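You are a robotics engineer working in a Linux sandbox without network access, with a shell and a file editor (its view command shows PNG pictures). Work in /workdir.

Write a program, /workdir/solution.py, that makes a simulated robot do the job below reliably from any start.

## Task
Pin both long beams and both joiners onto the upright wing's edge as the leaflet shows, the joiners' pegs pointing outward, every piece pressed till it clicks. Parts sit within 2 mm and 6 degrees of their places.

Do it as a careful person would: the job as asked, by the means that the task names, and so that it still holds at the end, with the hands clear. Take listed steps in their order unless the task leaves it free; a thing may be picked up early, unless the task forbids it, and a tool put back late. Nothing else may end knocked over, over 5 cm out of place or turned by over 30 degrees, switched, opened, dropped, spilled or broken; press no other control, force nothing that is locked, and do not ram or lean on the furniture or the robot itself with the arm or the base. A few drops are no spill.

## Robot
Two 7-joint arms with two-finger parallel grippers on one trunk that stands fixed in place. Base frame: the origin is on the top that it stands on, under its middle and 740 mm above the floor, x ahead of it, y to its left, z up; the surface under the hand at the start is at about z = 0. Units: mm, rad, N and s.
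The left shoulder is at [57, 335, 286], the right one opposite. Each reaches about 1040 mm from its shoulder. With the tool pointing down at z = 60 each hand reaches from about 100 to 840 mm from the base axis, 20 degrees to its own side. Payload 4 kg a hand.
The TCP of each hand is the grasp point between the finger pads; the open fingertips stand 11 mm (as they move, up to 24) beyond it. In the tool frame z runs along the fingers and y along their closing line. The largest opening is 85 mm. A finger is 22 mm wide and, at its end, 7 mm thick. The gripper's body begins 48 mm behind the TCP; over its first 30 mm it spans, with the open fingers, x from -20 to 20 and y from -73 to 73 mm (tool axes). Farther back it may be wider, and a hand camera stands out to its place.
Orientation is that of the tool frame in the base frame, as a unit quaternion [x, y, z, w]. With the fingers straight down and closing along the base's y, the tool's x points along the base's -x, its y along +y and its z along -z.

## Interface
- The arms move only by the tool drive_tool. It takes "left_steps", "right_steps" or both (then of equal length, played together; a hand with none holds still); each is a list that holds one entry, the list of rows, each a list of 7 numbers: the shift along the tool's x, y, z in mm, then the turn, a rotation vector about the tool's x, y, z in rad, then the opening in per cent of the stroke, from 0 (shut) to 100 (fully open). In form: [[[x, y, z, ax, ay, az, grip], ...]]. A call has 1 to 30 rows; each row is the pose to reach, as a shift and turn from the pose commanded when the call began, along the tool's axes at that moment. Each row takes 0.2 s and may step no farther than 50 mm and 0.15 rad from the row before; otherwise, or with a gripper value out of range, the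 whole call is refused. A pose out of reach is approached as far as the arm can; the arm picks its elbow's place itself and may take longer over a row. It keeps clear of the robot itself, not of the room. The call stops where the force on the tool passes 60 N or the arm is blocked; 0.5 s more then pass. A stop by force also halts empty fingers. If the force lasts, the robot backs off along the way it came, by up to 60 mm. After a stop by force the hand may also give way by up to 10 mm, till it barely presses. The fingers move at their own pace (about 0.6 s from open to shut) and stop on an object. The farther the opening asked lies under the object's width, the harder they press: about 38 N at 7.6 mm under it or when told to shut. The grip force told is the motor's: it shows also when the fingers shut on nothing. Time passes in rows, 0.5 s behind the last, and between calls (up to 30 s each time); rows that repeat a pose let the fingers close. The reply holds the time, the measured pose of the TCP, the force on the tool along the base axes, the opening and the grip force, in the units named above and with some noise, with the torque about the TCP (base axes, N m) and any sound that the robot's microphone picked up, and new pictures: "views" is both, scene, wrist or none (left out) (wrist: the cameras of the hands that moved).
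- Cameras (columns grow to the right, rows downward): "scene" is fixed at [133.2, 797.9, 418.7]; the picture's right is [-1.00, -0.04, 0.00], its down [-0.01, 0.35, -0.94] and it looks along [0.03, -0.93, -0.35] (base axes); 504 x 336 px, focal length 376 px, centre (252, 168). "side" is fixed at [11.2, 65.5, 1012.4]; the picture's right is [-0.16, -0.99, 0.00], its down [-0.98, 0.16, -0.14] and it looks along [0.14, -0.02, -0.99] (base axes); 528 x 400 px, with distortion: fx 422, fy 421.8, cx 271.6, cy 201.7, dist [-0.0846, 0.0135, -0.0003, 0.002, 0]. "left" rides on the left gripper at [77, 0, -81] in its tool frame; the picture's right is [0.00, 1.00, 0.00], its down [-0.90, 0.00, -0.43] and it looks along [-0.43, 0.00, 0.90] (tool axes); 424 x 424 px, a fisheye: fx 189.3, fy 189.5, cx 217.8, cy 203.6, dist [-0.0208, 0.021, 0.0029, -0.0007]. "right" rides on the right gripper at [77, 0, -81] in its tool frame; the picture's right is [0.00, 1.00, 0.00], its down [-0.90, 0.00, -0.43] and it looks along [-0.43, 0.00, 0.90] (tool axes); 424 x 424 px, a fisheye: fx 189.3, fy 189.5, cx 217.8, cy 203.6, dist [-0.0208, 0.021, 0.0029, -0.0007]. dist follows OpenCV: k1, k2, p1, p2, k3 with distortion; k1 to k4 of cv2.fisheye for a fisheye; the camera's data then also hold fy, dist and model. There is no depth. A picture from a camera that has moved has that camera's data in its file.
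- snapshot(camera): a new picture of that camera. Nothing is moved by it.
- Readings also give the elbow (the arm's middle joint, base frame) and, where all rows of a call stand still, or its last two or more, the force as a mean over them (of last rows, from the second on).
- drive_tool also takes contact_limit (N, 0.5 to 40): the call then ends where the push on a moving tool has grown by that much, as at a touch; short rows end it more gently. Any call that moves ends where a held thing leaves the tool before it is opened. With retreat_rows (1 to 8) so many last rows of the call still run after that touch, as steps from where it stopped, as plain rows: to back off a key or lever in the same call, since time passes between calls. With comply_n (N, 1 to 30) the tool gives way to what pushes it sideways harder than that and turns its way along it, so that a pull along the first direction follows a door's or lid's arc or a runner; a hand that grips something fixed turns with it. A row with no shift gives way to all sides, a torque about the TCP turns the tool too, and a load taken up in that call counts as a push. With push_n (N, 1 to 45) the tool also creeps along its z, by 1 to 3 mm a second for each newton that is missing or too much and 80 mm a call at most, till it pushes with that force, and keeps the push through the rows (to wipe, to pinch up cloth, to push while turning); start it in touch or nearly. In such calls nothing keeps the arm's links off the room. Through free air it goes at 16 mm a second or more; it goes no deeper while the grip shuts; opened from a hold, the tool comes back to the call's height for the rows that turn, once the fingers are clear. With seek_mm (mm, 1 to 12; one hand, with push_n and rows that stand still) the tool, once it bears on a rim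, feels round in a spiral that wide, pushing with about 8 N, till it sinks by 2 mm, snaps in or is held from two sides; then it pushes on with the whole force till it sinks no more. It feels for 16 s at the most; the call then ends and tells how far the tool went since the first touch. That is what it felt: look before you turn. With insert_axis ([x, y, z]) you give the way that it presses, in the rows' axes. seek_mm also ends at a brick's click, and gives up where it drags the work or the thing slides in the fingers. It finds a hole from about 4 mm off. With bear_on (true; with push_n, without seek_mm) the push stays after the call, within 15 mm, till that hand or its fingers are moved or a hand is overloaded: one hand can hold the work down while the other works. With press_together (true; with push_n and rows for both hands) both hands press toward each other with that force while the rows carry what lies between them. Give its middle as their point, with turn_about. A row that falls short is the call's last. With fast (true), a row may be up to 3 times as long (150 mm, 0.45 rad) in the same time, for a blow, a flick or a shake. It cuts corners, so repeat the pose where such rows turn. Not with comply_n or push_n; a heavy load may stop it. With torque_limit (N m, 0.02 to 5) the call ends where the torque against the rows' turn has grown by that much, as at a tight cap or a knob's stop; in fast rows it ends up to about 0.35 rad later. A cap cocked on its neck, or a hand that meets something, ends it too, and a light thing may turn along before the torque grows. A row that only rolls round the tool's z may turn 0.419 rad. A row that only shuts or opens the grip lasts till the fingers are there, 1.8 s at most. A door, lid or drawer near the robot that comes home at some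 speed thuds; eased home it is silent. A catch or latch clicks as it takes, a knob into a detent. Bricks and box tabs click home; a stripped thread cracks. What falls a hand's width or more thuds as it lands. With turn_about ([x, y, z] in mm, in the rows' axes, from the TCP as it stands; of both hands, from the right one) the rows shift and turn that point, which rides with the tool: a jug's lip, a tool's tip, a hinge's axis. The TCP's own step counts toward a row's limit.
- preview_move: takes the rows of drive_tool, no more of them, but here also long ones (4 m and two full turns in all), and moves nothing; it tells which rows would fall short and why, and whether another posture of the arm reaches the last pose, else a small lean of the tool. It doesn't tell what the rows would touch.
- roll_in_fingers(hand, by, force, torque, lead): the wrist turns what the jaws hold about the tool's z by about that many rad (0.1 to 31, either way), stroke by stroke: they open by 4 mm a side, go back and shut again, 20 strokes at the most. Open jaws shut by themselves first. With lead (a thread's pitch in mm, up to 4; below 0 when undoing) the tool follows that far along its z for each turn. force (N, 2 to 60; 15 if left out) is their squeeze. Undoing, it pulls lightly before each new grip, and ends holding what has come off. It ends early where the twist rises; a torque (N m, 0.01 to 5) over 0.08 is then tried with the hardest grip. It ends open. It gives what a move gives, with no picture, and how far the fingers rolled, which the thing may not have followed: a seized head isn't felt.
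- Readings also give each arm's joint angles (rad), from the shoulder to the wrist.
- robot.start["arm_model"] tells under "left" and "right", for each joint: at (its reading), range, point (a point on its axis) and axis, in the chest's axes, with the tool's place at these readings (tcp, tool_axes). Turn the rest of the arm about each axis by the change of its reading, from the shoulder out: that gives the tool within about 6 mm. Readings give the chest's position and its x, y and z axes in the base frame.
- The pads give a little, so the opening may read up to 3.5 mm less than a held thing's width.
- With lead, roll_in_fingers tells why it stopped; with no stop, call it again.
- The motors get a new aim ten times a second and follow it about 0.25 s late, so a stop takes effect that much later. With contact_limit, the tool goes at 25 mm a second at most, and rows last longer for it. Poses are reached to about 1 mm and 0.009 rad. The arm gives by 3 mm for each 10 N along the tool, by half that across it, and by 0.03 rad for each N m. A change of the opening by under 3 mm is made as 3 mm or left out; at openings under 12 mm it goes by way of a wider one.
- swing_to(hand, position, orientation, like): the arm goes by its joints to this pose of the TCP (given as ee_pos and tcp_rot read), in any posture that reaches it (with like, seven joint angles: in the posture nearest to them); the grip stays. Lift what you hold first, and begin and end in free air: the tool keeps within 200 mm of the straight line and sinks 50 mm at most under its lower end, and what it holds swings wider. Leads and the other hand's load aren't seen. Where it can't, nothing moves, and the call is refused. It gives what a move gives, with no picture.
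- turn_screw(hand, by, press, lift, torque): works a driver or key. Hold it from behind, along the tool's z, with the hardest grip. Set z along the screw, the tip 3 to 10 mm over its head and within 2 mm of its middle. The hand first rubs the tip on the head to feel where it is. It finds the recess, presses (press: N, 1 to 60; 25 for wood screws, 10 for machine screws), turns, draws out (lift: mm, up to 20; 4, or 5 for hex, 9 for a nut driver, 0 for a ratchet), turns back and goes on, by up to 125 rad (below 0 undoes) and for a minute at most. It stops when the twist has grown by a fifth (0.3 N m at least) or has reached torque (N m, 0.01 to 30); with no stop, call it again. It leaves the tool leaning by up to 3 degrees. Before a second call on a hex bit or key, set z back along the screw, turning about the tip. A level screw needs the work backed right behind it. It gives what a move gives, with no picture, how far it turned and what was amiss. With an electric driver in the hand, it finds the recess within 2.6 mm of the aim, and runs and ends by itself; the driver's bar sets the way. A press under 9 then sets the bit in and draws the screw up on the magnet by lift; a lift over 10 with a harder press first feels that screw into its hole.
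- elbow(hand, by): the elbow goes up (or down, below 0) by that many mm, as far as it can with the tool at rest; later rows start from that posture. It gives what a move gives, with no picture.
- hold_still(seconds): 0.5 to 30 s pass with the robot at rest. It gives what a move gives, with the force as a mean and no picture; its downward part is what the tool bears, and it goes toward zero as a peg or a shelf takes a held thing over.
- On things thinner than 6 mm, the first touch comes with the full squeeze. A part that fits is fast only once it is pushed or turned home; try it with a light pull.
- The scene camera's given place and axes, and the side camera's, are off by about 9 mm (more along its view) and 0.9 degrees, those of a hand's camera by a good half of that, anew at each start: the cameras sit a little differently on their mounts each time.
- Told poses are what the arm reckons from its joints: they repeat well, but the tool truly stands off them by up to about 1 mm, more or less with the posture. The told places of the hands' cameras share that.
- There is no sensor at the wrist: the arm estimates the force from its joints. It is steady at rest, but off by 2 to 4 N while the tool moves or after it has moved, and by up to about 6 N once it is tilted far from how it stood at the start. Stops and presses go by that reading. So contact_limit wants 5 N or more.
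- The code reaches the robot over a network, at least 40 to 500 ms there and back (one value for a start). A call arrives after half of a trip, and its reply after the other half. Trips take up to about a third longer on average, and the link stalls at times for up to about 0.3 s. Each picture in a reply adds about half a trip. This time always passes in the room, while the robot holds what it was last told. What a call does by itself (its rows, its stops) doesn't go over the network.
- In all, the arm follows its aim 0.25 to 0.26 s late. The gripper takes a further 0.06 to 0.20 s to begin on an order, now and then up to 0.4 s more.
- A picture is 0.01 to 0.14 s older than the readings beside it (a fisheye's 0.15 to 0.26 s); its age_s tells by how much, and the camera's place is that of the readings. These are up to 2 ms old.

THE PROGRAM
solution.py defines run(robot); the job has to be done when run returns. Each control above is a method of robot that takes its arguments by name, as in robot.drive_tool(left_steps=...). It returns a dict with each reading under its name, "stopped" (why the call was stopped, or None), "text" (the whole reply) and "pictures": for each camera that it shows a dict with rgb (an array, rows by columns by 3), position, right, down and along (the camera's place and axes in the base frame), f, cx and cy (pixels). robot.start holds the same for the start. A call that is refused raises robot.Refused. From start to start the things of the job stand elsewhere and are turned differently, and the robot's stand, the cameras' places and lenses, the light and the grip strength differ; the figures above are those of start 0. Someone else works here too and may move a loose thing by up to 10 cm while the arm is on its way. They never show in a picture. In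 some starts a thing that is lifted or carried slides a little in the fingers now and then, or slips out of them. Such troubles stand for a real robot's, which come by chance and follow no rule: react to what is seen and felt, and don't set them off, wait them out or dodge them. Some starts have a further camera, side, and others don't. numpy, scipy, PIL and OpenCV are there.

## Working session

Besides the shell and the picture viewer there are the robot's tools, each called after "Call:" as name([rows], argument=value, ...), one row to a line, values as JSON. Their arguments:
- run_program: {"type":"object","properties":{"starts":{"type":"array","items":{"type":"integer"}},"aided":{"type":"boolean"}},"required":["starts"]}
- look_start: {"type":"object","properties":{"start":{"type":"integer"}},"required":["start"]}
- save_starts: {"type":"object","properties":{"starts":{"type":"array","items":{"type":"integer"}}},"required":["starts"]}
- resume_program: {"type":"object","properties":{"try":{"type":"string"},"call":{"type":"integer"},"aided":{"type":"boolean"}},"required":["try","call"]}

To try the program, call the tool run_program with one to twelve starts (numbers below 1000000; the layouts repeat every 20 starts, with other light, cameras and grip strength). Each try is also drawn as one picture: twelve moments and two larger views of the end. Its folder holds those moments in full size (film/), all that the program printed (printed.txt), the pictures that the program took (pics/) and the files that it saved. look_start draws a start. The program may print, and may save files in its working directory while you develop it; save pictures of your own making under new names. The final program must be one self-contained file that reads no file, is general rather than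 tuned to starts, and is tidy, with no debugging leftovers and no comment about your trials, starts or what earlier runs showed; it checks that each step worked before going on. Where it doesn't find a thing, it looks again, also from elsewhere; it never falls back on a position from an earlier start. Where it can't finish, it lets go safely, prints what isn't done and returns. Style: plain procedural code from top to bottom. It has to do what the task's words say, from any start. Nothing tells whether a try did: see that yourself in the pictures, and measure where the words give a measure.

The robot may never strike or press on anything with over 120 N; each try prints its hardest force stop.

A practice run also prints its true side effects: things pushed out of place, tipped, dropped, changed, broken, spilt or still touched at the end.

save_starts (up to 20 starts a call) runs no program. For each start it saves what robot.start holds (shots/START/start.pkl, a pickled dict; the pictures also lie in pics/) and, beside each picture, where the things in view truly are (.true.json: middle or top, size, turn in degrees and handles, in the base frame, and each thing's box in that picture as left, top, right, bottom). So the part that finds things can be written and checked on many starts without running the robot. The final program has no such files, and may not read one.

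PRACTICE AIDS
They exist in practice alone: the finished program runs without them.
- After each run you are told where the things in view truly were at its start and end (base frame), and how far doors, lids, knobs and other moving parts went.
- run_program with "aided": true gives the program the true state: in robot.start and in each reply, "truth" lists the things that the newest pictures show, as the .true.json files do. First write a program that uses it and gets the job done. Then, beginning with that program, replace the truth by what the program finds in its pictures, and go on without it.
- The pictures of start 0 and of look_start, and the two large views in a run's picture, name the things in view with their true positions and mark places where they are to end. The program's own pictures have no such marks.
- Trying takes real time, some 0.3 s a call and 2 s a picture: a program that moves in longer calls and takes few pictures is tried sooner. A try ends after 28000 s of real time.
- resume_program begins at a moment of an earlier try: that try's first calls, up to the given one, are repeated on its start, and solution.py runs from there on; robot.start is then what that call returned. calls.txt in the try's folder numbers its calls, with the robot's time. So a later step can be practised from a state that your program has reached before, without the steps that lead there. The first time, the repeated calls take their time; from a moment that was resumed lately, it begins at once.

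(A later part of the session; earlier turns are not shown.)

Call:
run_program(starts=[1000,1001,1002,1003,1004,1005,1006,1007,1008,1009,1010,1011])

```text
start 1000: the program ran to its end; ended at 1645 s after 872 calls; force stops 0; side effects: none; picture: runs/055_start1000/film.png
truly, at the start (base frame, mm): long pin middle [204.0, 258.0, 8.0], turned -167.0 degrees; long pin middle [282.0, 265.0, 3.0], turned 53.0 degrees; short pin middle [250.0, 198.0, 8.0], turned -28.0 degrees; short pin middle [167.0, 239.0, 8.0], turned 142.0 degrees; short pin middle [208.0, 314.0, 3.0], turned -134.0 degrees; long beam middle [227.0, -260.0, 16.0], turned -90.0 degrees; long beam middle [267.0, -260.0, 16.0], turned -90.0 degrees; joiner middle [190.0, -226.0, 16.0], turned -90.0 degrees; joiner middle [190.0, -296.0, 16.0], turned -90.0 degrees; wing leaflet middle [485.0, -117.0, 133.0], turned -104.0 degrees; upright wing middle [200.0, -10.0, 58.0], turned -90.0 degrees; pin tray middle [210.0, 221.0, 10.0], turned -81.0 degrees; beam tray middle [230.0, -260.0, 7.0], turned -90.0 degrees; slotted holder middle [200.0, -10.0, 19.0], turned -90.0 degrees
truly, at the end (base frame, mm): long beam middle [200.0, -18.0, 114.0], turned -90.0 degrees; joiner middle [200.0, 66.0, 114.0], turned 89.0 degrees
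All ten pieces have clicked home.

start 1001: the program ran to its end; ended at 2049 s after 970 calls; force stops 0; side effects: none; picture: runs/055_start1001/film.png
truly, at the start (base frame, mm): long pin middle [210.0, 135.0, 3.0], turned -106.0 degrees; long pin middle [266.0, 277.0, 8.0], turned 49.0 degrees; short pin middle [229.0, 168.0, 8.0], turned 135.0 degrees; short pin middle [141.0, 212.0, 3.0], turned -73.0 degrees; long beam middle [226.0, -271.0, 16.0], turned -97.0 degrees; long beam middle [266.0, -275.0, 16.0], turned -97.0 degrees; joiner middle [193.0, -233.0, 16.0], turned -96.0 degrees; joiner middle [186.0, -303.0, 16.0], turned -96.0 degrees; wing leaflet middle [490.0, 32.0, 133.0], turned -73.0 degrees; pin tray middle [220.0, 230.0, 10.0], turned -90.0 degrees; upright wing middle [200.0, -10.0, 58.0], turned -90.0 degrees; beam tray middle [229.0, -271.0, 7.0], turned -96.0 degrees; slotted holder middle [200.0, -10.0, 19.0], turned -90.0 degrees
truly, at the end (base frame, mm): long beam middle [200.0, -18.0, 114.0], turned -90.0 degrees; long beam middle [200.0, 6.0, 106.0], turned -90.0 degrees; joiner middle [200.0, 67.0, 114.0], turned 93.0 degrees
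All ten pieces have clicked home.

start 1002: the program ran to its end; ended at 1578 s after 849 calls; force stops 0; side effects: none; picture: runs/055_start1002/film.png
truly, at the start (base frame, mm): long pin middle [234.0, 75.0, 3.0], turned -52.0 degrees; long pin middle [268.0, 208.0, 8.0], turned 30.0 degrees; short pin middle [184.0, 294.0, 3.0], turned 4.0 degrees; short pin middle [230.0, 216.0, 8.0], turned 25.0 degrees; short pin middle [254.0, 249.0, 8.0], turned 103.0 degrees; short pin middle [162.0, 88.0, 3.0], turned 138.0 degrees; long beam middle [227.0, -310.0, 16.0], turned -90.0 degrees; long beam middle [267.0, -310.0, 16.0], turned -90.0 degrees; joiner middle [190.0, -276.0, 16.0], turned -90.0 degrees; joiner middle [190.0, -346.0, 16.0], turned -90.0 degrees; wing leaflet middle [462.0, -38.0, 133.0], turned -83.0 degrees; upright wing middle [200.0, -60.0, 58.0], turned -90.0 degrees; slotted holder middle [200.0, -60.0, 19.0], turned -90.0 degrees; pin tray middle [220.0, 180.0, 10.0], turned -90.0 degrees; beam tray middle [230.0, -310.0, 7.0], turned -90.0 degrees
truly, at the end (base frame, mm): long pin middle [200.0, 12.0, 106.0], turned -41.0 degrees; long beam middle [200.0, -44.0, 106.0], turned -90.0 degrees; long beam middle [200.0, -68.0, 114.0], turned -90.0 degrees; joiner middle [200.0, 16.0, 114.0], turned 90.0 degrees
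All ten pieces have clicked home.

start 1003: the program ran to its end; ended at 1888 s after 938 calls; force stops 0; side effects: none; picture: runs/055_start1003/film.png
truly, at the start (base frame, mm): long pin middle [248.0, 108.0, 8.0], turned -67.0 degrees; long pin middle [223.0, 204.0, 8.0], turned -21.0 degrees; short pin middle [206.0, 228.0, 3.0], turned 142.0 degrees; long beam middle [275.0, -307.0, 16.0], turned -93.0 degrees; long beam middle [315.0, -309.0, 16.0], turned -93.0 degrees; joiner middle [240.0, -272.0, 16.0], turned -93.0 degrees; joiner middle [237.0, -341.0, 16.0], turned -93.0 degrees; wing leaflet middle [534.0, 0.0, 133.0], turned -73.0 degrees; upright wing middle [250.0, -60.0, 58.0], turned -90.0 degrees; beam tray middle [279.0, -307.0, 7.0], turned -93.0 degrees; pin tray middle [270.0, 180.0, 10.0], turned -90.0 degrees; slotted holder middle [250.0, -60.0, 19.0], turned -90.0 degrees
truly, at the end (base frame, mm): long pin middle [250.0, -124.0, 106.0], turned 20.0 degrees; long pin middle [250.0, 12.0, 106.0], turned 139.0 degrees; long beam middle [250.0, -68.0, 114.0], turned -90.0 degrees; long beam middle [250.0, -44.0, 106.0], turned -90.0 degrees; joiner middle [250.0, 16.0, 114.0], turned 90.0 degrees; joiner middle [250.0, -128.0, 106.0], turned -90.0 degrees; beam tray middle [279.0, -307.0, 7.0], turned -93.0 degrees
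All ten pieces have clicked home.

start 1004: the program ran to its end; ended at 10160 s after 2717 calls; force stops 0; side effects: none; picture: runs/055_start1004/film.png
truly, at the start (base frame, mm): long pin middle [225.0, 359.0, 8.0], turned -50.0 degrees; long beam middle [276.0, -160.0, 16.0], turned -90.0 degrees; long beam middle [316.0, -160.0, 16.0], turned -90.0 degrees; joiner middle [240.0, -126.0, 16.0], turned -90.0 degrees; joiner middle [240.0, -196.0, 16.0], turned -90.0 degrees; wing leaflet middle [561.0, 43.0, 133.0], turned -79.0 degrees; upright wing middle [250.0, 90.0, 58.0], turned -90.0 degrees; slotted holder middle [250.0, 90.0, 19.0], turned -90.0 degrees; pin tray middle [262.0, 326.0, 10.0], turned -93.0 degrees; beam tray middle [280.0, -160.0, 7.0], turned -90.0 degrees
truly, at the end (base frame, mm): long pin middle [250.0, 162.0, 106.0], turned 62.0 degrees; long beam middle [250.0, 106.0, 106.0], turned -90.0 degrees; long beam middle [278.0, -4.0, 12.0], turned -90.0 degrees; pin tray middle [272.0, 329.0, 10.0], turned -89.0 degrees
Stopped, since no beam is to be found. Not done: the upper beam, the left joiner.

start 1005: the program ran to its end; ended at 2170 s after 1074 calls; force stops 0; side effects: none; picture: runs/055_start1005/film.png
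truly, at the start (base frame, mm): long pin middle [149.0, 219.0, 3.0], turned 166.0 degrees; long pin middle [265.0, 202.0, 8.0], turned 3.0 degrees; short pin middle [179.0, 243.0, 8.0], turned -176.0 degrees; short pin middle [149.0, 141.0, 3.0], turned 180.0 degrees; short pin middle [152.0, 270.0, 3.0], turned 69.0 degrees; long beam middle [224.0, -339.0, 16.0], turned -100.0 degrees; long beam middle [263.0, -346.0, 16.0], turned -100.0 degrees; joiner middle [194.0, -300.0, 16.0], turned -99.0 degrees; joiner middle [182.0, -369.0, 16.0], turned -99.0 degrees; wing leaflet middle [527.0, -59.0, 133.0], turned -88.0 degrees; pin tray middle [221.0, 193.0, 10.0], turned -91.0 degrees; upright wing middle [200.0, -60.0, 58.0], turned -90.0 degrees; beam tray middle [227.0, -340.0, 7.0], turned -99.0 degrees; slotted holder middle [200.0, -60.0, 19.0], turned -90.0 degrees
truly, at the end (base frame, mm): long beam middle [200.0, -68.0, 114.0], turned -90.0 degrees; long beam middle [200.0, -44.0, 106.0], turned -90.0 degrees; joiner middle [200.0, 16.0, 114.0], turned 89.0 degrees; beam tray middle [227.0, -340.0, 7.0], turned -99.0 degrees
All ten pieces have clicked home.

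start 1006: the program ran to its end; ended at 1554 s after 870 calls; force stops 0; side effects: none; picture: runs/055_start1006/film.png
truly, at the start (base frame, mm): long pin middle [222.0, 184.0, 3.0], turned -79.0 degrees; long beam middle [277.0, -210.0, 16.0], turned -90.0 degrees; long beam middle [317.0, -210.0, 16.0], turned -90.0 degrees; joiner middle [240.0, -176.0, 16.0], turned -90.0 degrees; joiner middle [240.0, -246.0, 16.0], turned -90.0 degrees; wing leaflet middle [547.0, -11.0, 133.0], turned -86.0 degrees; upright wing middle [250.0, 40.0, 58.0], turned -90.0 degrees; slotted holder middle [250.0, 40.0, 19.0], turned -90.0 degrees; beam tray middle [280.0, -210.0, 7.0], turned -90.0 degrees; pin tray middle [270.0, 280.0, 10.0], turned -90.0 degrees
truly, at the end (base frame, mm): long beam middle [250.0, 32.0, 114.0], turned -90.0 degrees; long beam middle [250.0, 56.0, 106.0], turned -90.0 degrees; joiner middle [250.0, 116.0, 114.0], turned 91.0 degrees
All ten pieces have clicked home.

start 1007: the program ran to its end; ended at 1913 s after 950 calls; force stops 0; side effects: none; picture: runs/055_start1007/film.png
truly, at the start (base frame, mm): long pin middle [265.0, 322.0, 8.0], turned -25.0 degrees; long pin middle [260.0, 276.0, 8.0], turned 108.0 degrees; short pin middle [291.0, 362.0, 3.0], turned -151.0 degrees; short pin middle [230.0, 319.0, 8.0], turned 20.0 degrees; short pin middle [212.0, 277.0, 8.0], turned -122.0 degrees; short pin middle [152.0, 361.0, 3.0], turned -68.0 degrees; long beam middle [226.0, -210.0, 16.0], turned -90.0 degrees; long beam middle [266.0, -210.0, 16.0], turned -90.0 degrees; joiner middle [190.0, -246.0, 16.0], turned -90.0 degrees; wing leaflet middle [516.0, 39.0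, 133.0], turned -85.0 degrees; upright wing middle [200.0, 40.0, 58.0], turned -90.0 degrees; slotted holder middle [200.0, 40.0, 19.0], turned -90.0 degrees; pin tray middle [219.0, 273.0, 10.0], turned -91.0 degrees; beam tray middle [230.0, -210.0, 7.0], turned -90.0 degrees
truly, at the end (base frame, mm): long pin middle [200.0, -24.0, 106.0], turned 19.0 degrees; long beam middle [200.0, 56.0, 106.0], turned -90.0 degrees; long beam middle [200.0, 32.0, 114.0], turned -90.0 degrees; joiner middle [200.0, 116.0, 114.0], turned 90.0 degrees
All ten pieces have clicked home.

start 1008: the program ran to its end; ended at 1715 s after 835 calls; force stops 0; side effects: none; picture: runs/055_start1008/film.png
truly, at the start (base frame, mm): long pin middle [273.0, 269.0, 8.0], turned 106.0 degrees; long pin middle [318.0, 342.0, 10.0], turned -125.0 degrees; short pin middle [183.0, 302.0, 3.0], turned 120.0 degrees; short pin middle [177.0, 153.0, 3.0], turned -153.0 degrees; short pin middle [273.0, 353.0, 8.0], turned 52.0 degrees; long beam middle [276.0, -210.0, 16.0], turned -90.0 degrees; long beam middle [316.0, -210.0, 16.0], turned -90.0 degrees; joiner middle [240.0, -176.0, 16.0], turned -90.0 degrees; joiner middle [240.0, -246.0, 16.0], turned -90.0 degrees; wing leaflet middle [509.0, 165.0, 133.0], turned -88.0 degrees; pin tray middle [275.0, 283.0, 10.0], turned -82.0 degrees; upright wing middle [250.0, 40.0, 58.0], turned -90.0 degrees; slotted holder middle [250.0, 40.0, 19.0], turned -90.0 degrees; beam tray middle [280.0, -210.0, 7.0], turned -90.0 degrees
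truly, at the end (base frame, mm): long beam middle [250.0, 32.0, 114.0], turned -90.0 degrees; long beam middle [250.0, 56.0, 106.0], turned -90.0 degrees; joiner middle [250.0, 116.0, 114.0], turned 91.0 degrees
All ten pieces have clicked home.

start 1009: the program ran to its end; ended at 1679 s after 870 calls; force stops 0; side effects: none; picture: runs/055_start1009/film.png
truly, at the start (base frame, mm): long pin middle [289.0, 286.0, 3.0], turned 52.0 degrees; long pin middle [203.0, 274.0, 3.0], turned 146.0 degrees; short pin middle [222.0, 219.0, 8.0], turned -111.0 degrees; short pin middle [273.0, 241.0, 8.0], turned 138.0 degrees; long beam middle [276.0, -310.0, 16.0], turned -90.0 degrees; long beam middle [316.0, -310.0, 16.0], turned -90.0 degrees; joiner middle [240.0, -276.0, 16.0], turned -90.0 degrees; joiner middle [240.0, -346.0, 16.0], turned -90.0 degrees; wing leaflet middle [515.0, -104.0, 133.0], turned -101.0 degrees; upright wing middle [250.0, -60.0, 58.0], turned -90.0 degrees; slotted holder middle [250.0, -60.0, 19.0], turned -90.0 degrees; beam tray middle [280.0, -310.0, 7.0], turned -90.0 degrees; pin tray middle [270.0, 180.0, 10.0], turned -90.0 degrees
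truly, at the end (base frame, mm): long beam middle [250.0, -44.0, 106.0], turned -90.0 degrees; long beam middle [250.0, -68.0, 114.0], turned -90.0 degrees; joiner middle [250.0, 16.0, 114.0], turned 90.0 degrees; beam tray middle [280.0, -310.0, 7.0], turned -90.0 degrees
All ten pieces have clicked home.

start 1010: the program ran to its end; ended at 1975 s after 1192 calls; force stops 0; side effects: none; picture: runs/055_start1010/film.png
truly, at the start (base frame, mm): long pin middle [181.0, 281.0, 8.0], turned 180.0 degrees; long pin middle [148.0, 309.0, 3.0], turned 169.0 degrees; short pin middle [221.0, 220.0, 8.0], turned 63.0 degrees; short pin middle [318.0, 335.0, 3.0], turned 73.0 degrees; short pin middle [292.0, 269.0, 3.0], turned -109.0 degrees; short pin middle [220.0, 283.0, 8.0], turned -99.0 degrees; long beam middle [226.0, -210.0, 16.0], turned -90.0 degrees; long beam middle [266.0, -210.0, 16.0], turned -90.0 degrees; joiner middle [190.0, -176.0, 16.0], turned -90.0 degrees; joiner middle [190.0, -246.0, 16.0], turned -90.0 degrees; wing leaflet middle [487.0, 94.0, 133.0], turned -73.0 degrees; upright wing middle [200.0, 40.0, 58.0], turned -90.0 degrees; slotted holder middle [200.0, 40.0, 19.0], turned -90.0 degrees; pin tray middle [223.0, 270.0, 10.0], turned -92.0 degrees
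truly, at the end (base frame, mm): long pin middle [183.0, 112.0, 106.0], turned 40.0 degrees; long pin middle [91.0, 383.0, 3.0], turned 143.0 degrees; short pin middle [221.0, 223.0, 8.0], turned -68.0 degrees; short pin middle [318.0, 335.0, 3.0], turned 73.0 degrees; short pin middle [292.0, 269.0, 3.0], turned -109.0 degrees; short pin middle [220.0, 285.0, 8.0], turned -111.0 degrees; long beam middle [226.0, -210.0, 16.0], turned -90.0 degrees; long beam middle [266.0, -210.0, 16.0], turned -90.0 degrees
Stopped, since no long pin is to be found. Not done: the right long pin, the short pin left of the notch, the short pin right of the notch, the lower beam, the right joiner, the left short pin in the lower beam, the right short pin in the lower beam, the upper beam, the left joiner.

start 1011: the program ran to its end; ended at 1790 s after 973 calls; force stops 0; side effects: none; picture: runs/055_start1011/film.png
truly, at the start (base frame, mm): long pin middle [134.0, 194.0, 3.0], turned 47.0 degrees; long pin middle [283.0, 199.0, 3.0], turned -168.0 degrees; short pin middle [245.0, 233.0, 3.0], turned 106.0 degrees; short pin middle [269.0, 196.0, 8.0], turned 7.0 degrees; short pin middle [167.0, 121.0, 12.0], turned 51.0 degrees; short pin middle [269.0, 138.0, 8.0], turned -79.0 degrees; long beam middle [226.0, -360.0, 16.0], turned -90.0 degrees; long beam middle [266.0, -360.0, 16.0], turned -90.0 degrees; joiner middle [190.0, -326.0, 16.0], turned -90.0 degrees; joiner middle [190.0, -396.0, 16.0], turned -90.0 degrees; wing leaflet middle [480.0, -106.0, 133.0], turned -105.0 degrees; upright wing middle [200.0, -110.0, 58.0], turned -90.0 degrees; beam tray middle [230.0, -360.0, 7.0], turned -90.0 degrees; slotted holder middle [200.0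, -110.0, 19.0], turned -90.0 degrees; pin tray middle [225.0, 132.0, 10.0], turned -84.0 degrees
truly, at the end (base frame, mm): long beam middle [200.0, -118.0, 114.0], turned -90.0 degrees; long beam middle [200.0, -94.0, 106.0], turned -90.0 degrees; joiner middle [200.0, -34.0, 114.0], turned 91.0 degrees; beam tray middle [230.0, -360.0, 7.0], turned -90.0 degrees
All ten pieces have clicked home.
```

```bash
cd /workdir; ls runs/055_start1010 | head; ls runs/055_start1010/pics | head -5; head -3 runs/055_start1010/calls.txt | cut -c1-300; grep -n "left the tool\|thud\|snap$\|heard" runs/055_start1010/calls.txt | cut -c1-200 | head;  echo; grep -n "left the tool\|thud\|heard" runs/055_start1004/calls.txt | cut -c1-200 | tail -5
```

```text
calls.txt
film
film.png
pics
printed.txt
solution.py
000_left.json
000_left.png
000_right.json
000_right.png
000_scene.json
1 1.0 s drive_tool
2 2.0 s drive_tool
3 9.6 s swing_to
```

View /workdir/runs/055_start1004/film.png

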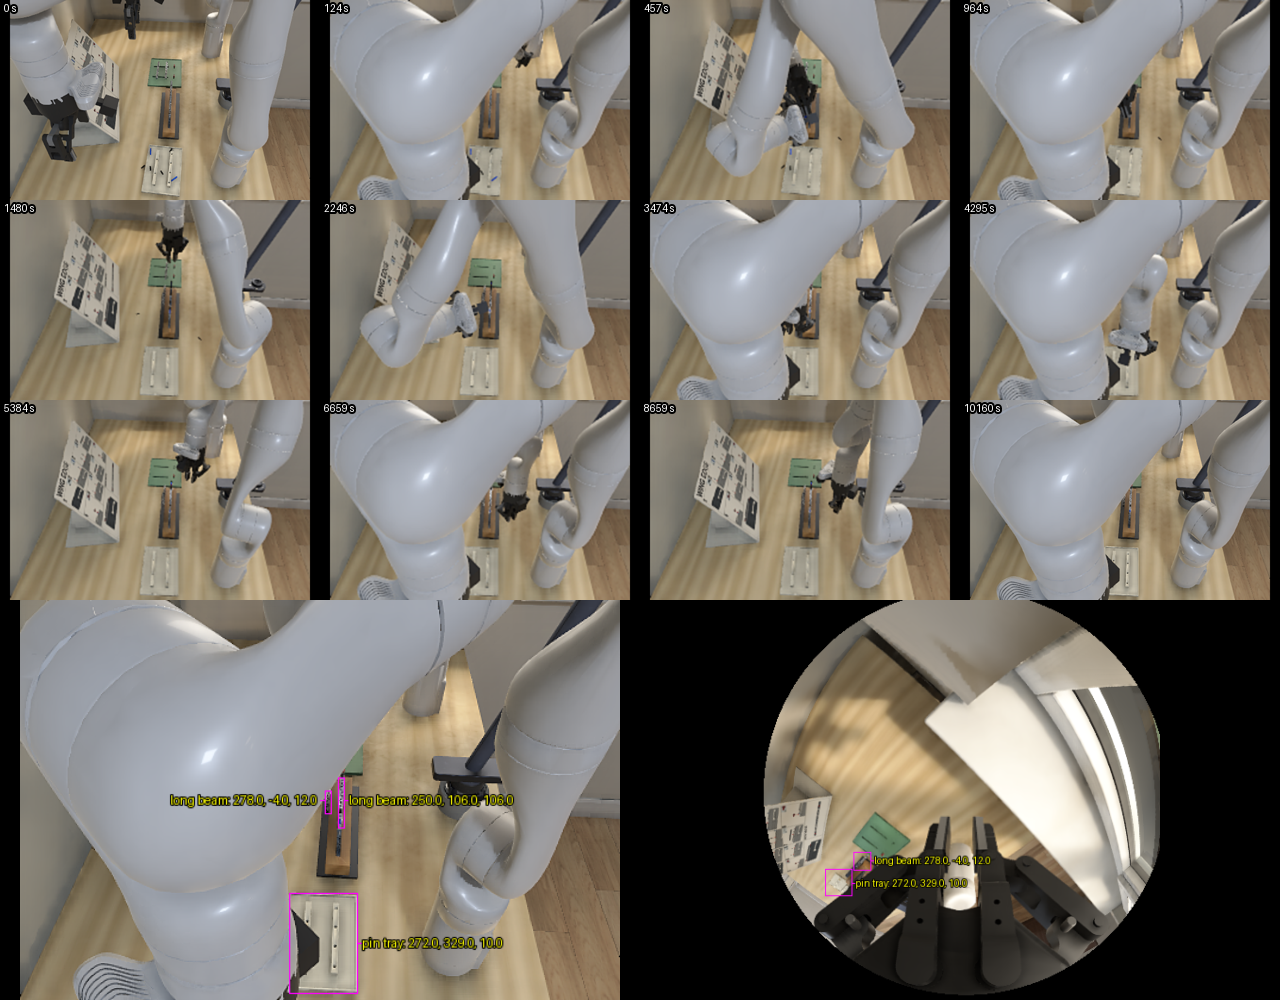

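```bash
cd /workdir && cmp final.py solution.py && wc -l solution.py && ls runs | tail -20 && cat runs/055_start1004/printed.txt && ls runs/055_start1004/pics | wc -l
```

```text
1719 solution.py
052_start416
052_start417
052_start423
053_start402
054_start400
054_start406
054_start409
054_start410
055_start1000
055_start1001
055_start1002
055_start1003
055_start1004
055_start1005
055_start1006
055_start1007
055_start1008
055_start1009
055_start1010
055_start1011
Stopped, since no beam is to be found. Not done: the upper beam, the left joiner.
1172
```

```bash
cd /workdir && cat src/p7.py
```

```text
# ---------------------------------------------------------------- beams and joiners

LEVELS = [(z, 0) for z in (20., 12.5, 8., 16., 46.)]    # the height of its top on its ribs, in its tray, on the table, on the holder
SLOPES = [(z, tilt) for tilt in range(-28, 29, 4) for z in np.arange(8 + 0.9 * abs(tilt), 52, 3)]
LOOKS = {                   # holes up, on its side, peg up: the shade, the pattern, its size, its depth, the least score
    'beam': {'up': (darkness, BEAM_FACES, (72, 4), 0, 0.62), 'side': (paleness, bar(119, 7.8, 4), (64, 8), 1, 0.7)},
    'joiner': {'up': (redness, joiner_top, (15, 6), 2, 0.76), 'side': (redness, joiner_side, (15, 6), 3, 0.82),
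               'end': (redness, joiner_end, (8, 8), 3, 0.84)}}


def part_axes(yaw, tilt=0.):
    return turn(np.radians(yaw) * UP) @ turn([0, np.radians(tilt), 0])


def match_part(kind, stance, views, near, yaw, reach, turns, res, levels):
    """The best fit of a beam or joiner at these heights and tilts, rather one that rests on what is known to be there.

    Gives by how much it beats the least score, the middle of its top, its yaw and its tilt."""
    shade, pattern, size, below, least = LOOKS[kind][stance]
    fits = []
    for z, tilt in levels:
        origin, A = np.r_[near[:2], z], part_axes(yaw, tilt)
        middle, turned, score = match([seen_from(view, origin, A) for view in views], shade, pattern, size, -below * UP, reach, turns, res)
        middle = origin + A @ (middle + below * UP)
        under = ground(middle + np.outer(np.linspace(-1, 1, 61) * (LENGTH[kind] / 2 - 7), heading(yaw + turned))).max()
        fits.append((score - least - 0.04 * (tilt != 0 or abs(z - PITCH - under) > 1), middle, yaw + turned, tilt))
    dbg('fits', stance, [round(float(fit[0] + least), 2) for fit in fits[:5]], len(fits))
    return max(fits, key=lambda fit: fit[0])


def spot_part(kind, view, near, reach, tried=()):
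    """The rough place and yaw of what looks most like a beam or joiner there, away from the places tried. Or None."""
    view = uncovered(view)
    if 'beam tray' not in S['place'] or np.linalg.norm((view['p'] - S['place']['beam tray'][0])[:2]) < 100:
        find_tray('beam tray', [view])
    for place in tried:
        view['clear'] &= np.linalg.norm(on_level(view, PIXELS, place[2]) - place, axis=-1) > 18
    for stance in ('up', 'side'):
        turns = about(0, 90, 1.5) if kind == 'beam' else about(0, 180, 10)
        margin, place, yaw, _ = match_part(kind, stance, [view], near, -90, reach, turns, 1., LEVELS)
        dbg('rough', place.round(1), yaw, round(margin, 2))
        if margin > -0.12:
            return place, yaw
    return None


def fit_part(kind, stance, views, near, yaw):
    """The close fit of a beam or joiner in this stance, as match_part gives it."""
    reach, turns = ((36, 20), about(0, 16, 1)) if kind == 'beam' else (20, about(0, 180, 4))
    fit = match_part(kind, stance, views, near, yaw, reach, turns, 0.5, LEVELS)
    if kind == 'beam' and fit[0] < 0.1:
        fit = max(fit, match_part(kind, stance, views, near, yaw, 16, about(0, 4, 1), 0.7, SLOPES), key=lambda fit: fit[0])
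    margin, middle, turned, tilt = match_part(kind, stance, views, *fit[1:3], 1, about(0, 4, 0.2), 0.1, [(fit[1][2], fit[3])])
    mouth, peg = (level_picture(views, middle + along * heading(turned) - 2 * UP, (1, 1), 0.5)[0][..., 0].mean() for along in (0, 7))
    dbg(kind, middle.round(1), round(turned, 1), tilt, round(margin, 2), stance, round(mouth / peg, 2), [t for t in truth(kind, 0) if np.linalg.norm(t[1] - middle) < 25])
    if kind == 'joiner' and stance != 'end' and (mouth < 0.72 * peg) != (stance == 'up'):
        margin = min(margin, -0.03)
    return margin, middle, turned, tilt


def measure_part(hand, kind, near, yaw, again=True):
    """The beam or joiner lying there: the middle of its top, its axes and its stance. Or None."""
    views = [look_at(hand, np.r_[near[:2], max(near[2], 20)], (0, aside, 115), side=yaw, opening=16) for aside in (-22, 22)]
    if None in views:
        return None
    fits = []
    for stance in LOOKS[kind]:
        fits.append(fit_part(kind, stance, views, near, yaw))
        if fits[-1][0] > -0.02:
            break
    margin, middle, turned, tilt = max(fits, key=lambda fit: fit[0])
    if again and margin > -0.2 and np.linalg.norm(middle - near) > 14:
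        return measure_part(hand, kind, middle, turned, False)
    if margin <= -0.02:
        return None
    if kind == 'joiner' and stance == 'up' and middle[2] != LEVELS[0][0]:
        if S['upturned']:           # it clicks only one way up, so it is rolled on like one that lies on its side
            return middle, part_axes(turned), 'side'
        return middle + 0.6 * UP, part_axes(turned, 10), stance     # off its cradle it leans on its peg
    return middle, part_axes(turned, tilt), stance


def part_grips(kind, middle, A, stance, alongs, leans, failed):
    """Grips on a beam or joiner, so many mm from its middle and leaning by so much. Those near the failed ones count as risky."""
    rolled = kind == 'joiner' and stance != 'up'    # that one is held near the fingers' rear corners,
    ends = rolled and stance == 'side'              # and this one by its ends, if possible always the same way round
    for along, lean, flip in product(alongs, leans, (0, 180)):
        R, opening = A @ facing(flip + 90 * ends, lean), 23. if ends else 16.
        pitch = np.degrees(np.arcsin(R[2, 0]))
        point = middle + A @ (heading(flip) * along + [4.2 * ends, 0, -min(6.5, 7.2 - abs(pitch) / 10)])
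        p = point - R @ [-7.5 if rolled else np.clip(-pitch, -5, 5), 0, TIP]
        gap = clearance(p + finger_points(opening, 0) @ R.T - 0.2 * UP).min()
        risk = np.exp(-max(gap, -9) / 0.6) + sum(np.exp(-np.linalg.norm(p - place) / 12) for place, _ in failed)
        yield risk + abs(lean) / 200 + abs(along) / 400 + 0.3 * ends * (flip != S['flip']), p, R, opening


def grip_part(hand, kind, middle, A, p, R):
    """Shuts the fingers at a grip on a beam or joiner, and lifts if they hold that alone. Keeps how they hold it."""
    opening = width(hand)
    if kind == 'beam' and A[:, 0] @ R[:, 0] < 0:
        A = A @ turn(np.pi * UP)
    wait(0.5)
    if lower(hand, 16, 3):
        move(hand, np.r_[p[:2], pose(hand)[0][2] + 1])
    S['hold'] = A.T @ (S['aim'][hand][0] - middle), A.T @ R
    S['load'][hand] = (middle + np.outer(np.linspace(-1, 1, 13) * (60 if kind == 'beam' else 12), A[:, 0]) - PITCH * A[:, 2] - p) @ R
    if pose(hand)[0][2] < p[2] + 4:
        wait(0.5)
        set_fingers(hand, 0)
        if abs(width(hand) - (opening - 8)) > 1.8:
            dbg('odd width', width(hand))
            set_fingers(hand, opening)
    move(hand, p + 30 * UP, R, step=8)
    retake_aim(hand)
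    dbg('width', width(hand))
    return holds(hand)


def lay_upright(hand, kind, stance):
    """Lays the beam or joiner in the hand on the bare table, tipping it over unless its holes point up. Gives its new place."""
    if stance == 'up':
        return lay_down(hand, 'left', pitch=np.degrees(np.arcsin(S['hold'][1][2, 0])))
    if kind == 'joiner':
        S.update(upturned=False, flip=180 * (S['hold'][1][1, 0] < 0))
        return lay_down(hand, 'left', pitch=58)
    S['tips'] += 1
    return lay_down(hand, 'left', roll=40, above=8 + 5 * (S['tips'] % 4))


def free_joiner(hand, middle, A, failed, pushes):
    """Gets a cornered joiner out, by any grip or else by a push. Gives its new place, or None if there is no way."""
    centre, axis = middle + A @ [4.2, 0, -4], unit(A[:, 0] * [1, 1, 0])
    S['loose'] = fence(centre)
    grip = approach(hand, loose_grips(hand, 'joiner', centre, axis, [R for _, R in failed], 1.5 + len(pushes)))
    if grip:
        failed.append(grip)
        return lay_flat(hand, 'left', axis, grip[1]) if grip_at(hand, 'joiner', *grip) else middle
    pushes.append(sweep(hand, 'joiner', centre, axis, pushes))
    S['loose'] = []
    return None if pushes[-1] is None else middle


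def take_part(hand, kind, spot, along):
    """Takes the beam or joiner spotted there `along` mm from its middle, first moving it to where the left hand can do that."""
    failed, pushes, misses = [], [], 0
    for _ in range(12):
        part, near = measure_part(hand, kind, *spot), spot[0]
        misses += part is None
        if part:
            near, A, stance = part
            ready = stance == 'up' and hand == 'left' and (kind == 'joiner' or abs(A[2, 0]) < 0.01)
            final = ready and approach(hand, usable(hand, part_grips(kind, *part, [along], (0, 6, -6, 12, -12), failed), 0.3, []))
            alongs = range(-50, 51, 10) if kind == 'beam' else [0]
            grip = final or approach(hand, usable(hand, part_grips(kind, *part, alongs, (0, 12, -12, 25, -25), failed), 0.6, []))
            if grip and grip_part(hand, kind, near, A, *grip):
                if final:
                    return True
                near, failed = lay_upright(hand, kind, stance), []
                if hand == 'right':
                    raise Trouble('a %s keeps lying out of reach of the left hand' % kind)
            elif grip:
                failed.append(grip)
            elif not make_room(hand, near):
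                near = free_joiner(hand, near, A, failed, pushes) if kind == 'joiner' else None
        view = near is not None and misses < 2 and look_at(hand, near * [1, 1, 0], (0, 0, 230), opening=16)
        spot = view and spot_part(kind, view, near, 100)
        if not spot:
            break
    return False


def fetch_part(kind, along):
    """Looks for a beam or joiner until the left hand has one. The right hand helps where the left one finds none."""
    wing = S['place']['wing']
    middle = S['place']['beam tray'][0] if 'beam tray' in S['place'] else wing[0] + 260 * heading(wing[1])
    for hand in ('left', 'right') if S['attempt'] else ('left',):
        call(hand)
        tried = []
        for view in overviews(hand, [middle + offset for offset in ([0, 0, 0], [0, 50, 0], [60, 80, 0])], 16):
            spot = spot_part(kind, view, view['p'], 130, tried)
            if spot:
                tried.append(spot[0])
                if take_part(hand, kind, spot, along):
                    return
    raise Trouble('no %s is to be found' % kind)


# ---------------------------------------------------------------- the work on the wing's edge

def hole(k, level=0):
    """The mouth of hole k on the wing's edge, or of the same hole so many beams higher."""
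    middle, yaw = S['place']['wing']
    return middle + (k - 8.5) * PITCH * heading(yaw) + level * PITCH * UP


def holes_of(*kinds):
    """The holes where the pieces of these kinds have been set."""
    return [k for _, kind, k, _ in S['done'] if kind in kinds]


def by_long_pin(views, pin, yaw):
    """A row of holes looks alike when it is shifted: the shift that brings this place onto the blue pin."""
    shifts = np.outer(range(-4, 5), PITCH * heading(yaw))
    blue = [blueness(level_picture(views, pin + by, (2, 2), 0.5)[0]).mean() for by in shifts]
    dbg('blue', np.round(blue, 2))
    return shifts[np.argmax(blue)] * (max(blue) > blue[4] + 0.2)


def measure_edge():
    """Measures where the edge stands now, by the holes of the wing or of the topmost beam."""
    call('left')
    level = len(holes_of('beam'))
    k = holes_of('beam')[-1] if level else 8.5
    pattern = BEAM_FACES if level else hole_row([k for k in WING_HOLES if k not in holes_of('long', 'short')], 8.5, range(7))
    for higher in (0, 0, 50, 0):
        before, yaw = hole(k, level), S['place']['wing'][1]
        views = [look_at('left', hole(k + more, level), (0, 0, 146 + higher), side=yaw) for more in (5, -5)]
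        if None in views:
            break
        near = match(views, darkness, pattern, (73, 4), before, 5, about(yaw, 2, 0.5), 0.5)
        far = match(views, darkness, pattern, (73, 4), before, 110, about(yaw, 20, 1), 0.5)
        middle, yaw, score = far if far[2] > near[2] + 0.15 else near
        if S['done']:
            middle = middle + by_long_pin(views, middle - k * PITCH * heading(yaw) + (1.7 - level) * PITCH * UP, yaw)
        middle, yaw, score = match(views, darkness, pattern, (73, 4), middle, 1, about(yaw, 0.8, 0.1), 0.1)
        dbg('edge', (middle - before).round(1), (middle - (k - 8.5) * PITCH * heading(yaw)).round(1), round(yaw, 1), round(score, 2), round(near[2], 2), round(far[2], 2))
        if score > 0.42:
            S['place']['wing'] = middle - (k - 8.5) * PITCH * heading(yaw) - level * PITCH * UP, yaw
            if np.linalg.norm(middle - before) < 6:
                return
    raise Trouble('the edge of the wing is not to be found')


SEARCH = [(0, 0), (0.9, 0), (-0.9, 0), (0, 0.8), (0, -0.8), (1.8, 0), (-1.8, 0), (0.9, 0.8), (-0.9, -0.8), (0.9, -0.8), (-0.9, 0.8)]


def press(p, clicks):
    """Presses toward the pose p in small steps until there is a new click: gently while the part has not begun to sink."""
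    first = pose('left')[0][2]
    for _ in range(30):
        stuck = pose('left')[0][2] > max(p[2] + 3, first - 0.5)
        if S['clicks'] > clicks or force('left')[2] > (11.5 if stuck else 30) or not holds('left'):
            break
        shift('left', -0.8 * UP)
    dbg('pushed', (S['aim']['left'][0] - p).round(1)[2], (pose('left')[0] - p).round(1), force('left'), width('left'))


def ease_off(by):
    """Takes the pressure off, opens the left hand a little and lifts it by so much."""
    here = np.r_[S['aim']['left'][0][:2], pose('left')[0][2]]
    move('left', here - 0.5 * UP)
    set_fingers('left', width('left') + 8)
    move('left', here + by * UP, step=8)
    retake_aim('left')


def feel_home(p, R, free, pin):
    """Lowers the part at one place after another until it goes in, and presses. Tells whether it clicked."""
    clicks, inside = S['clicks'], p[2] + (7.3 if pin else 6.4)      # a first touch lower than this is not on the rim
    for offset in SEARCH:
        above = p + R[:, :2] @ offset + (free + 4) * UP
        if not ((offset != (0, 0) or go('left', above + 12 * UP, R)) and travel('left', above, R) and holds('left')):
            break
        wait(1.)
        lower('left', free + 4)
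        height = pose('left')[0][2]
        dbg('down', offset, (pose('left')[0] - p).round(1), force('left'), width('left'))
        if height < inside:
            press(p, clicks)
        deep = pose('left')[0][2] < p[2] + 2
        if pin and deep and S['clicks'] == clicks and force('left')[2] > 20:
            ease_off(2.5)           # the pin has slid back between the fingers: takes it higher up
            set_fingers('left', 0)
            press(p, clicks)
        if S['clicks'] > clicks:
            return True
        inside = max(inside, min(height, p[2] + PITCH + 2) - 1.3)
        move('left', above, R, step=6)
        if deep:
            return False
    raise Trouble('a part does not go in')


def put_on(p, R, free, pin=False):
    """Brings what the left hand holds home to the pose p, the last `free` mm in its hole or on its pins.

    Tells whether it clicked there. A part that slips out and stays in its place is taken off again."""
    clicks, breadth, load = S['clicks'], width('left'), S['load']['left']
    try:
        return feel_home(p, R, free, pin)
    except Trouble:
        lost = S['clicks'] == clicks and not holds('left') and np.linalg.norm(pose('left')[0] - p) < 50
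        if lost and set_fingers('left', 30) and travel('left', p + 28 * UP, R):
            wait(0.5)
            lower('left', 25.5, 3)
            set_fingers('left', 0)
            dbg('regain', width('left'), breadth)
            if abs(width('left') - breadth - pin) > 1 + pin:
                set_fingers('left', 16)
            S['load']['left'] = load
            move('left', p + 32 * UP, R, step=6)
        raise


def set_pin(kind, k, level):
    """Presses a pin into hole k over so many beams."""
    fetch_pin(kind)
    pass_pin()
    tip, axis = pin_in_hand(kind)
    S['load']['left'] = tip[None]
    measure_edge()
    R = facing(S['place']['wing'][1]) @ frame(axis, np.array([1., 0, 0])).T
    put_on(hole(k, level - 1) - R @ tip, R, 8, pin=True)


def set_part(middle, yaw, level):
    """Presses the beam or joiner in the left hand home: the middle of its top to this place, turned to this yaw."""
    (offset, Q), A = S['hold'], part_axes(yaw)
    return put_on(middle + A @ offset, A @ Q, 16 - 8 * level)


def set_beam(kind, k, level):
    """Presses a beam onto the pins with its middle over hole k, the lower one held between its first two pins."""
    measure_edge()
    fetch_part(kind, 0 if level else -3 * PITCH)
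    set_part(hole(k, level + 1), S['place']['wing'][1], level)


def joiner_turn():
    """Sees by how many degrees the joiner's round end has turned between the fingers of the left hand."""
    view = look('left')
    (p, R), (offset, Q) = view['tool'], S['hold']
    view = seen_from(dict(view, clear=np.ones((424, 424), bool)), p - R @ Q.T @ offset, R @ Q.T)
    tip, _, score = match([view], deep_red, peg_end, (5, 5), np.array([12.5, 0, -4]), 4, [0.], 0.1)
    turned = np.degrees(tip[1] / 11.2)
    dbg('joiner turn', tip.round(1), round(turned, 1), round(score, 2), [round((t[2] - azimuth((R @ Q.T)[:, 0]) + 90) % 180 - 90) for t in truth('joiner', 25) if t[1][2] < 100])
    return turned if score > 0.7 and abs(turned) > 3 else 0.


def set_joiner(kind, k, level):
    """Presses a joiner onto the pin in hole k, its peg pointing away from the wing's middle."""
    measure_edge()
    fetch_part(kind, 0)
    if not set_part(hole(k, level + 1), S['place']['wing'][1] + 180 * (k < 8.5) - joiner_turn(), level):
        S['upturned'] = True
```

```bash
cd /workdir && ls runs/055_start1004/ && ls runs/055_start1004/pics | grep png | awk -F_ '{print $2}' | sort | uniq -c; wc -l runs/055_start1004/calls.txt; ls runs/055_start1004/pics | grep png | tail -30; cat runs/055_start1004/pics/$(ls runs/055_start1004/pics | grep json | tail -1)
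```

```text
calls.txt
film
film.png
pics
printed.txt
solution.py
    245 left.png
    339 right.png
      1 scene.png
      1 side.png
2717 runs/055_start1004/calls.txt
759_left.png
762_left.png
789_left.png
792_left.png
796_left.png
799_left.png
802_left.png
811_left.png
836_right.png
839_right.png
845_right.png
848_right.png
851_right.png
876_right.png
879_right.png
898_right.png
901_right.png
904_right.png
907_right.png
910_right.png
936_right.png
939_right.png
947_left.png
950_left.png
972_right.png
976_right.png
979_right.png
984_right.png
987_right.png
990_right.png
{"position": [348.3, 72.6, 131.8], "right": [1.0, 0.0071, 0.0036], "down": [0.0049, -0.9026, 0.4306], "along": [0.0063, -0.4306, -0.9026], "f": 189.3, "cx": 217.8, "cy": 203.6, "fy": 189.5, "dist": [-0.0208, 0.021, 0.0029, -0.0007], "model": "fisheye", "age_s": 0.187}
```

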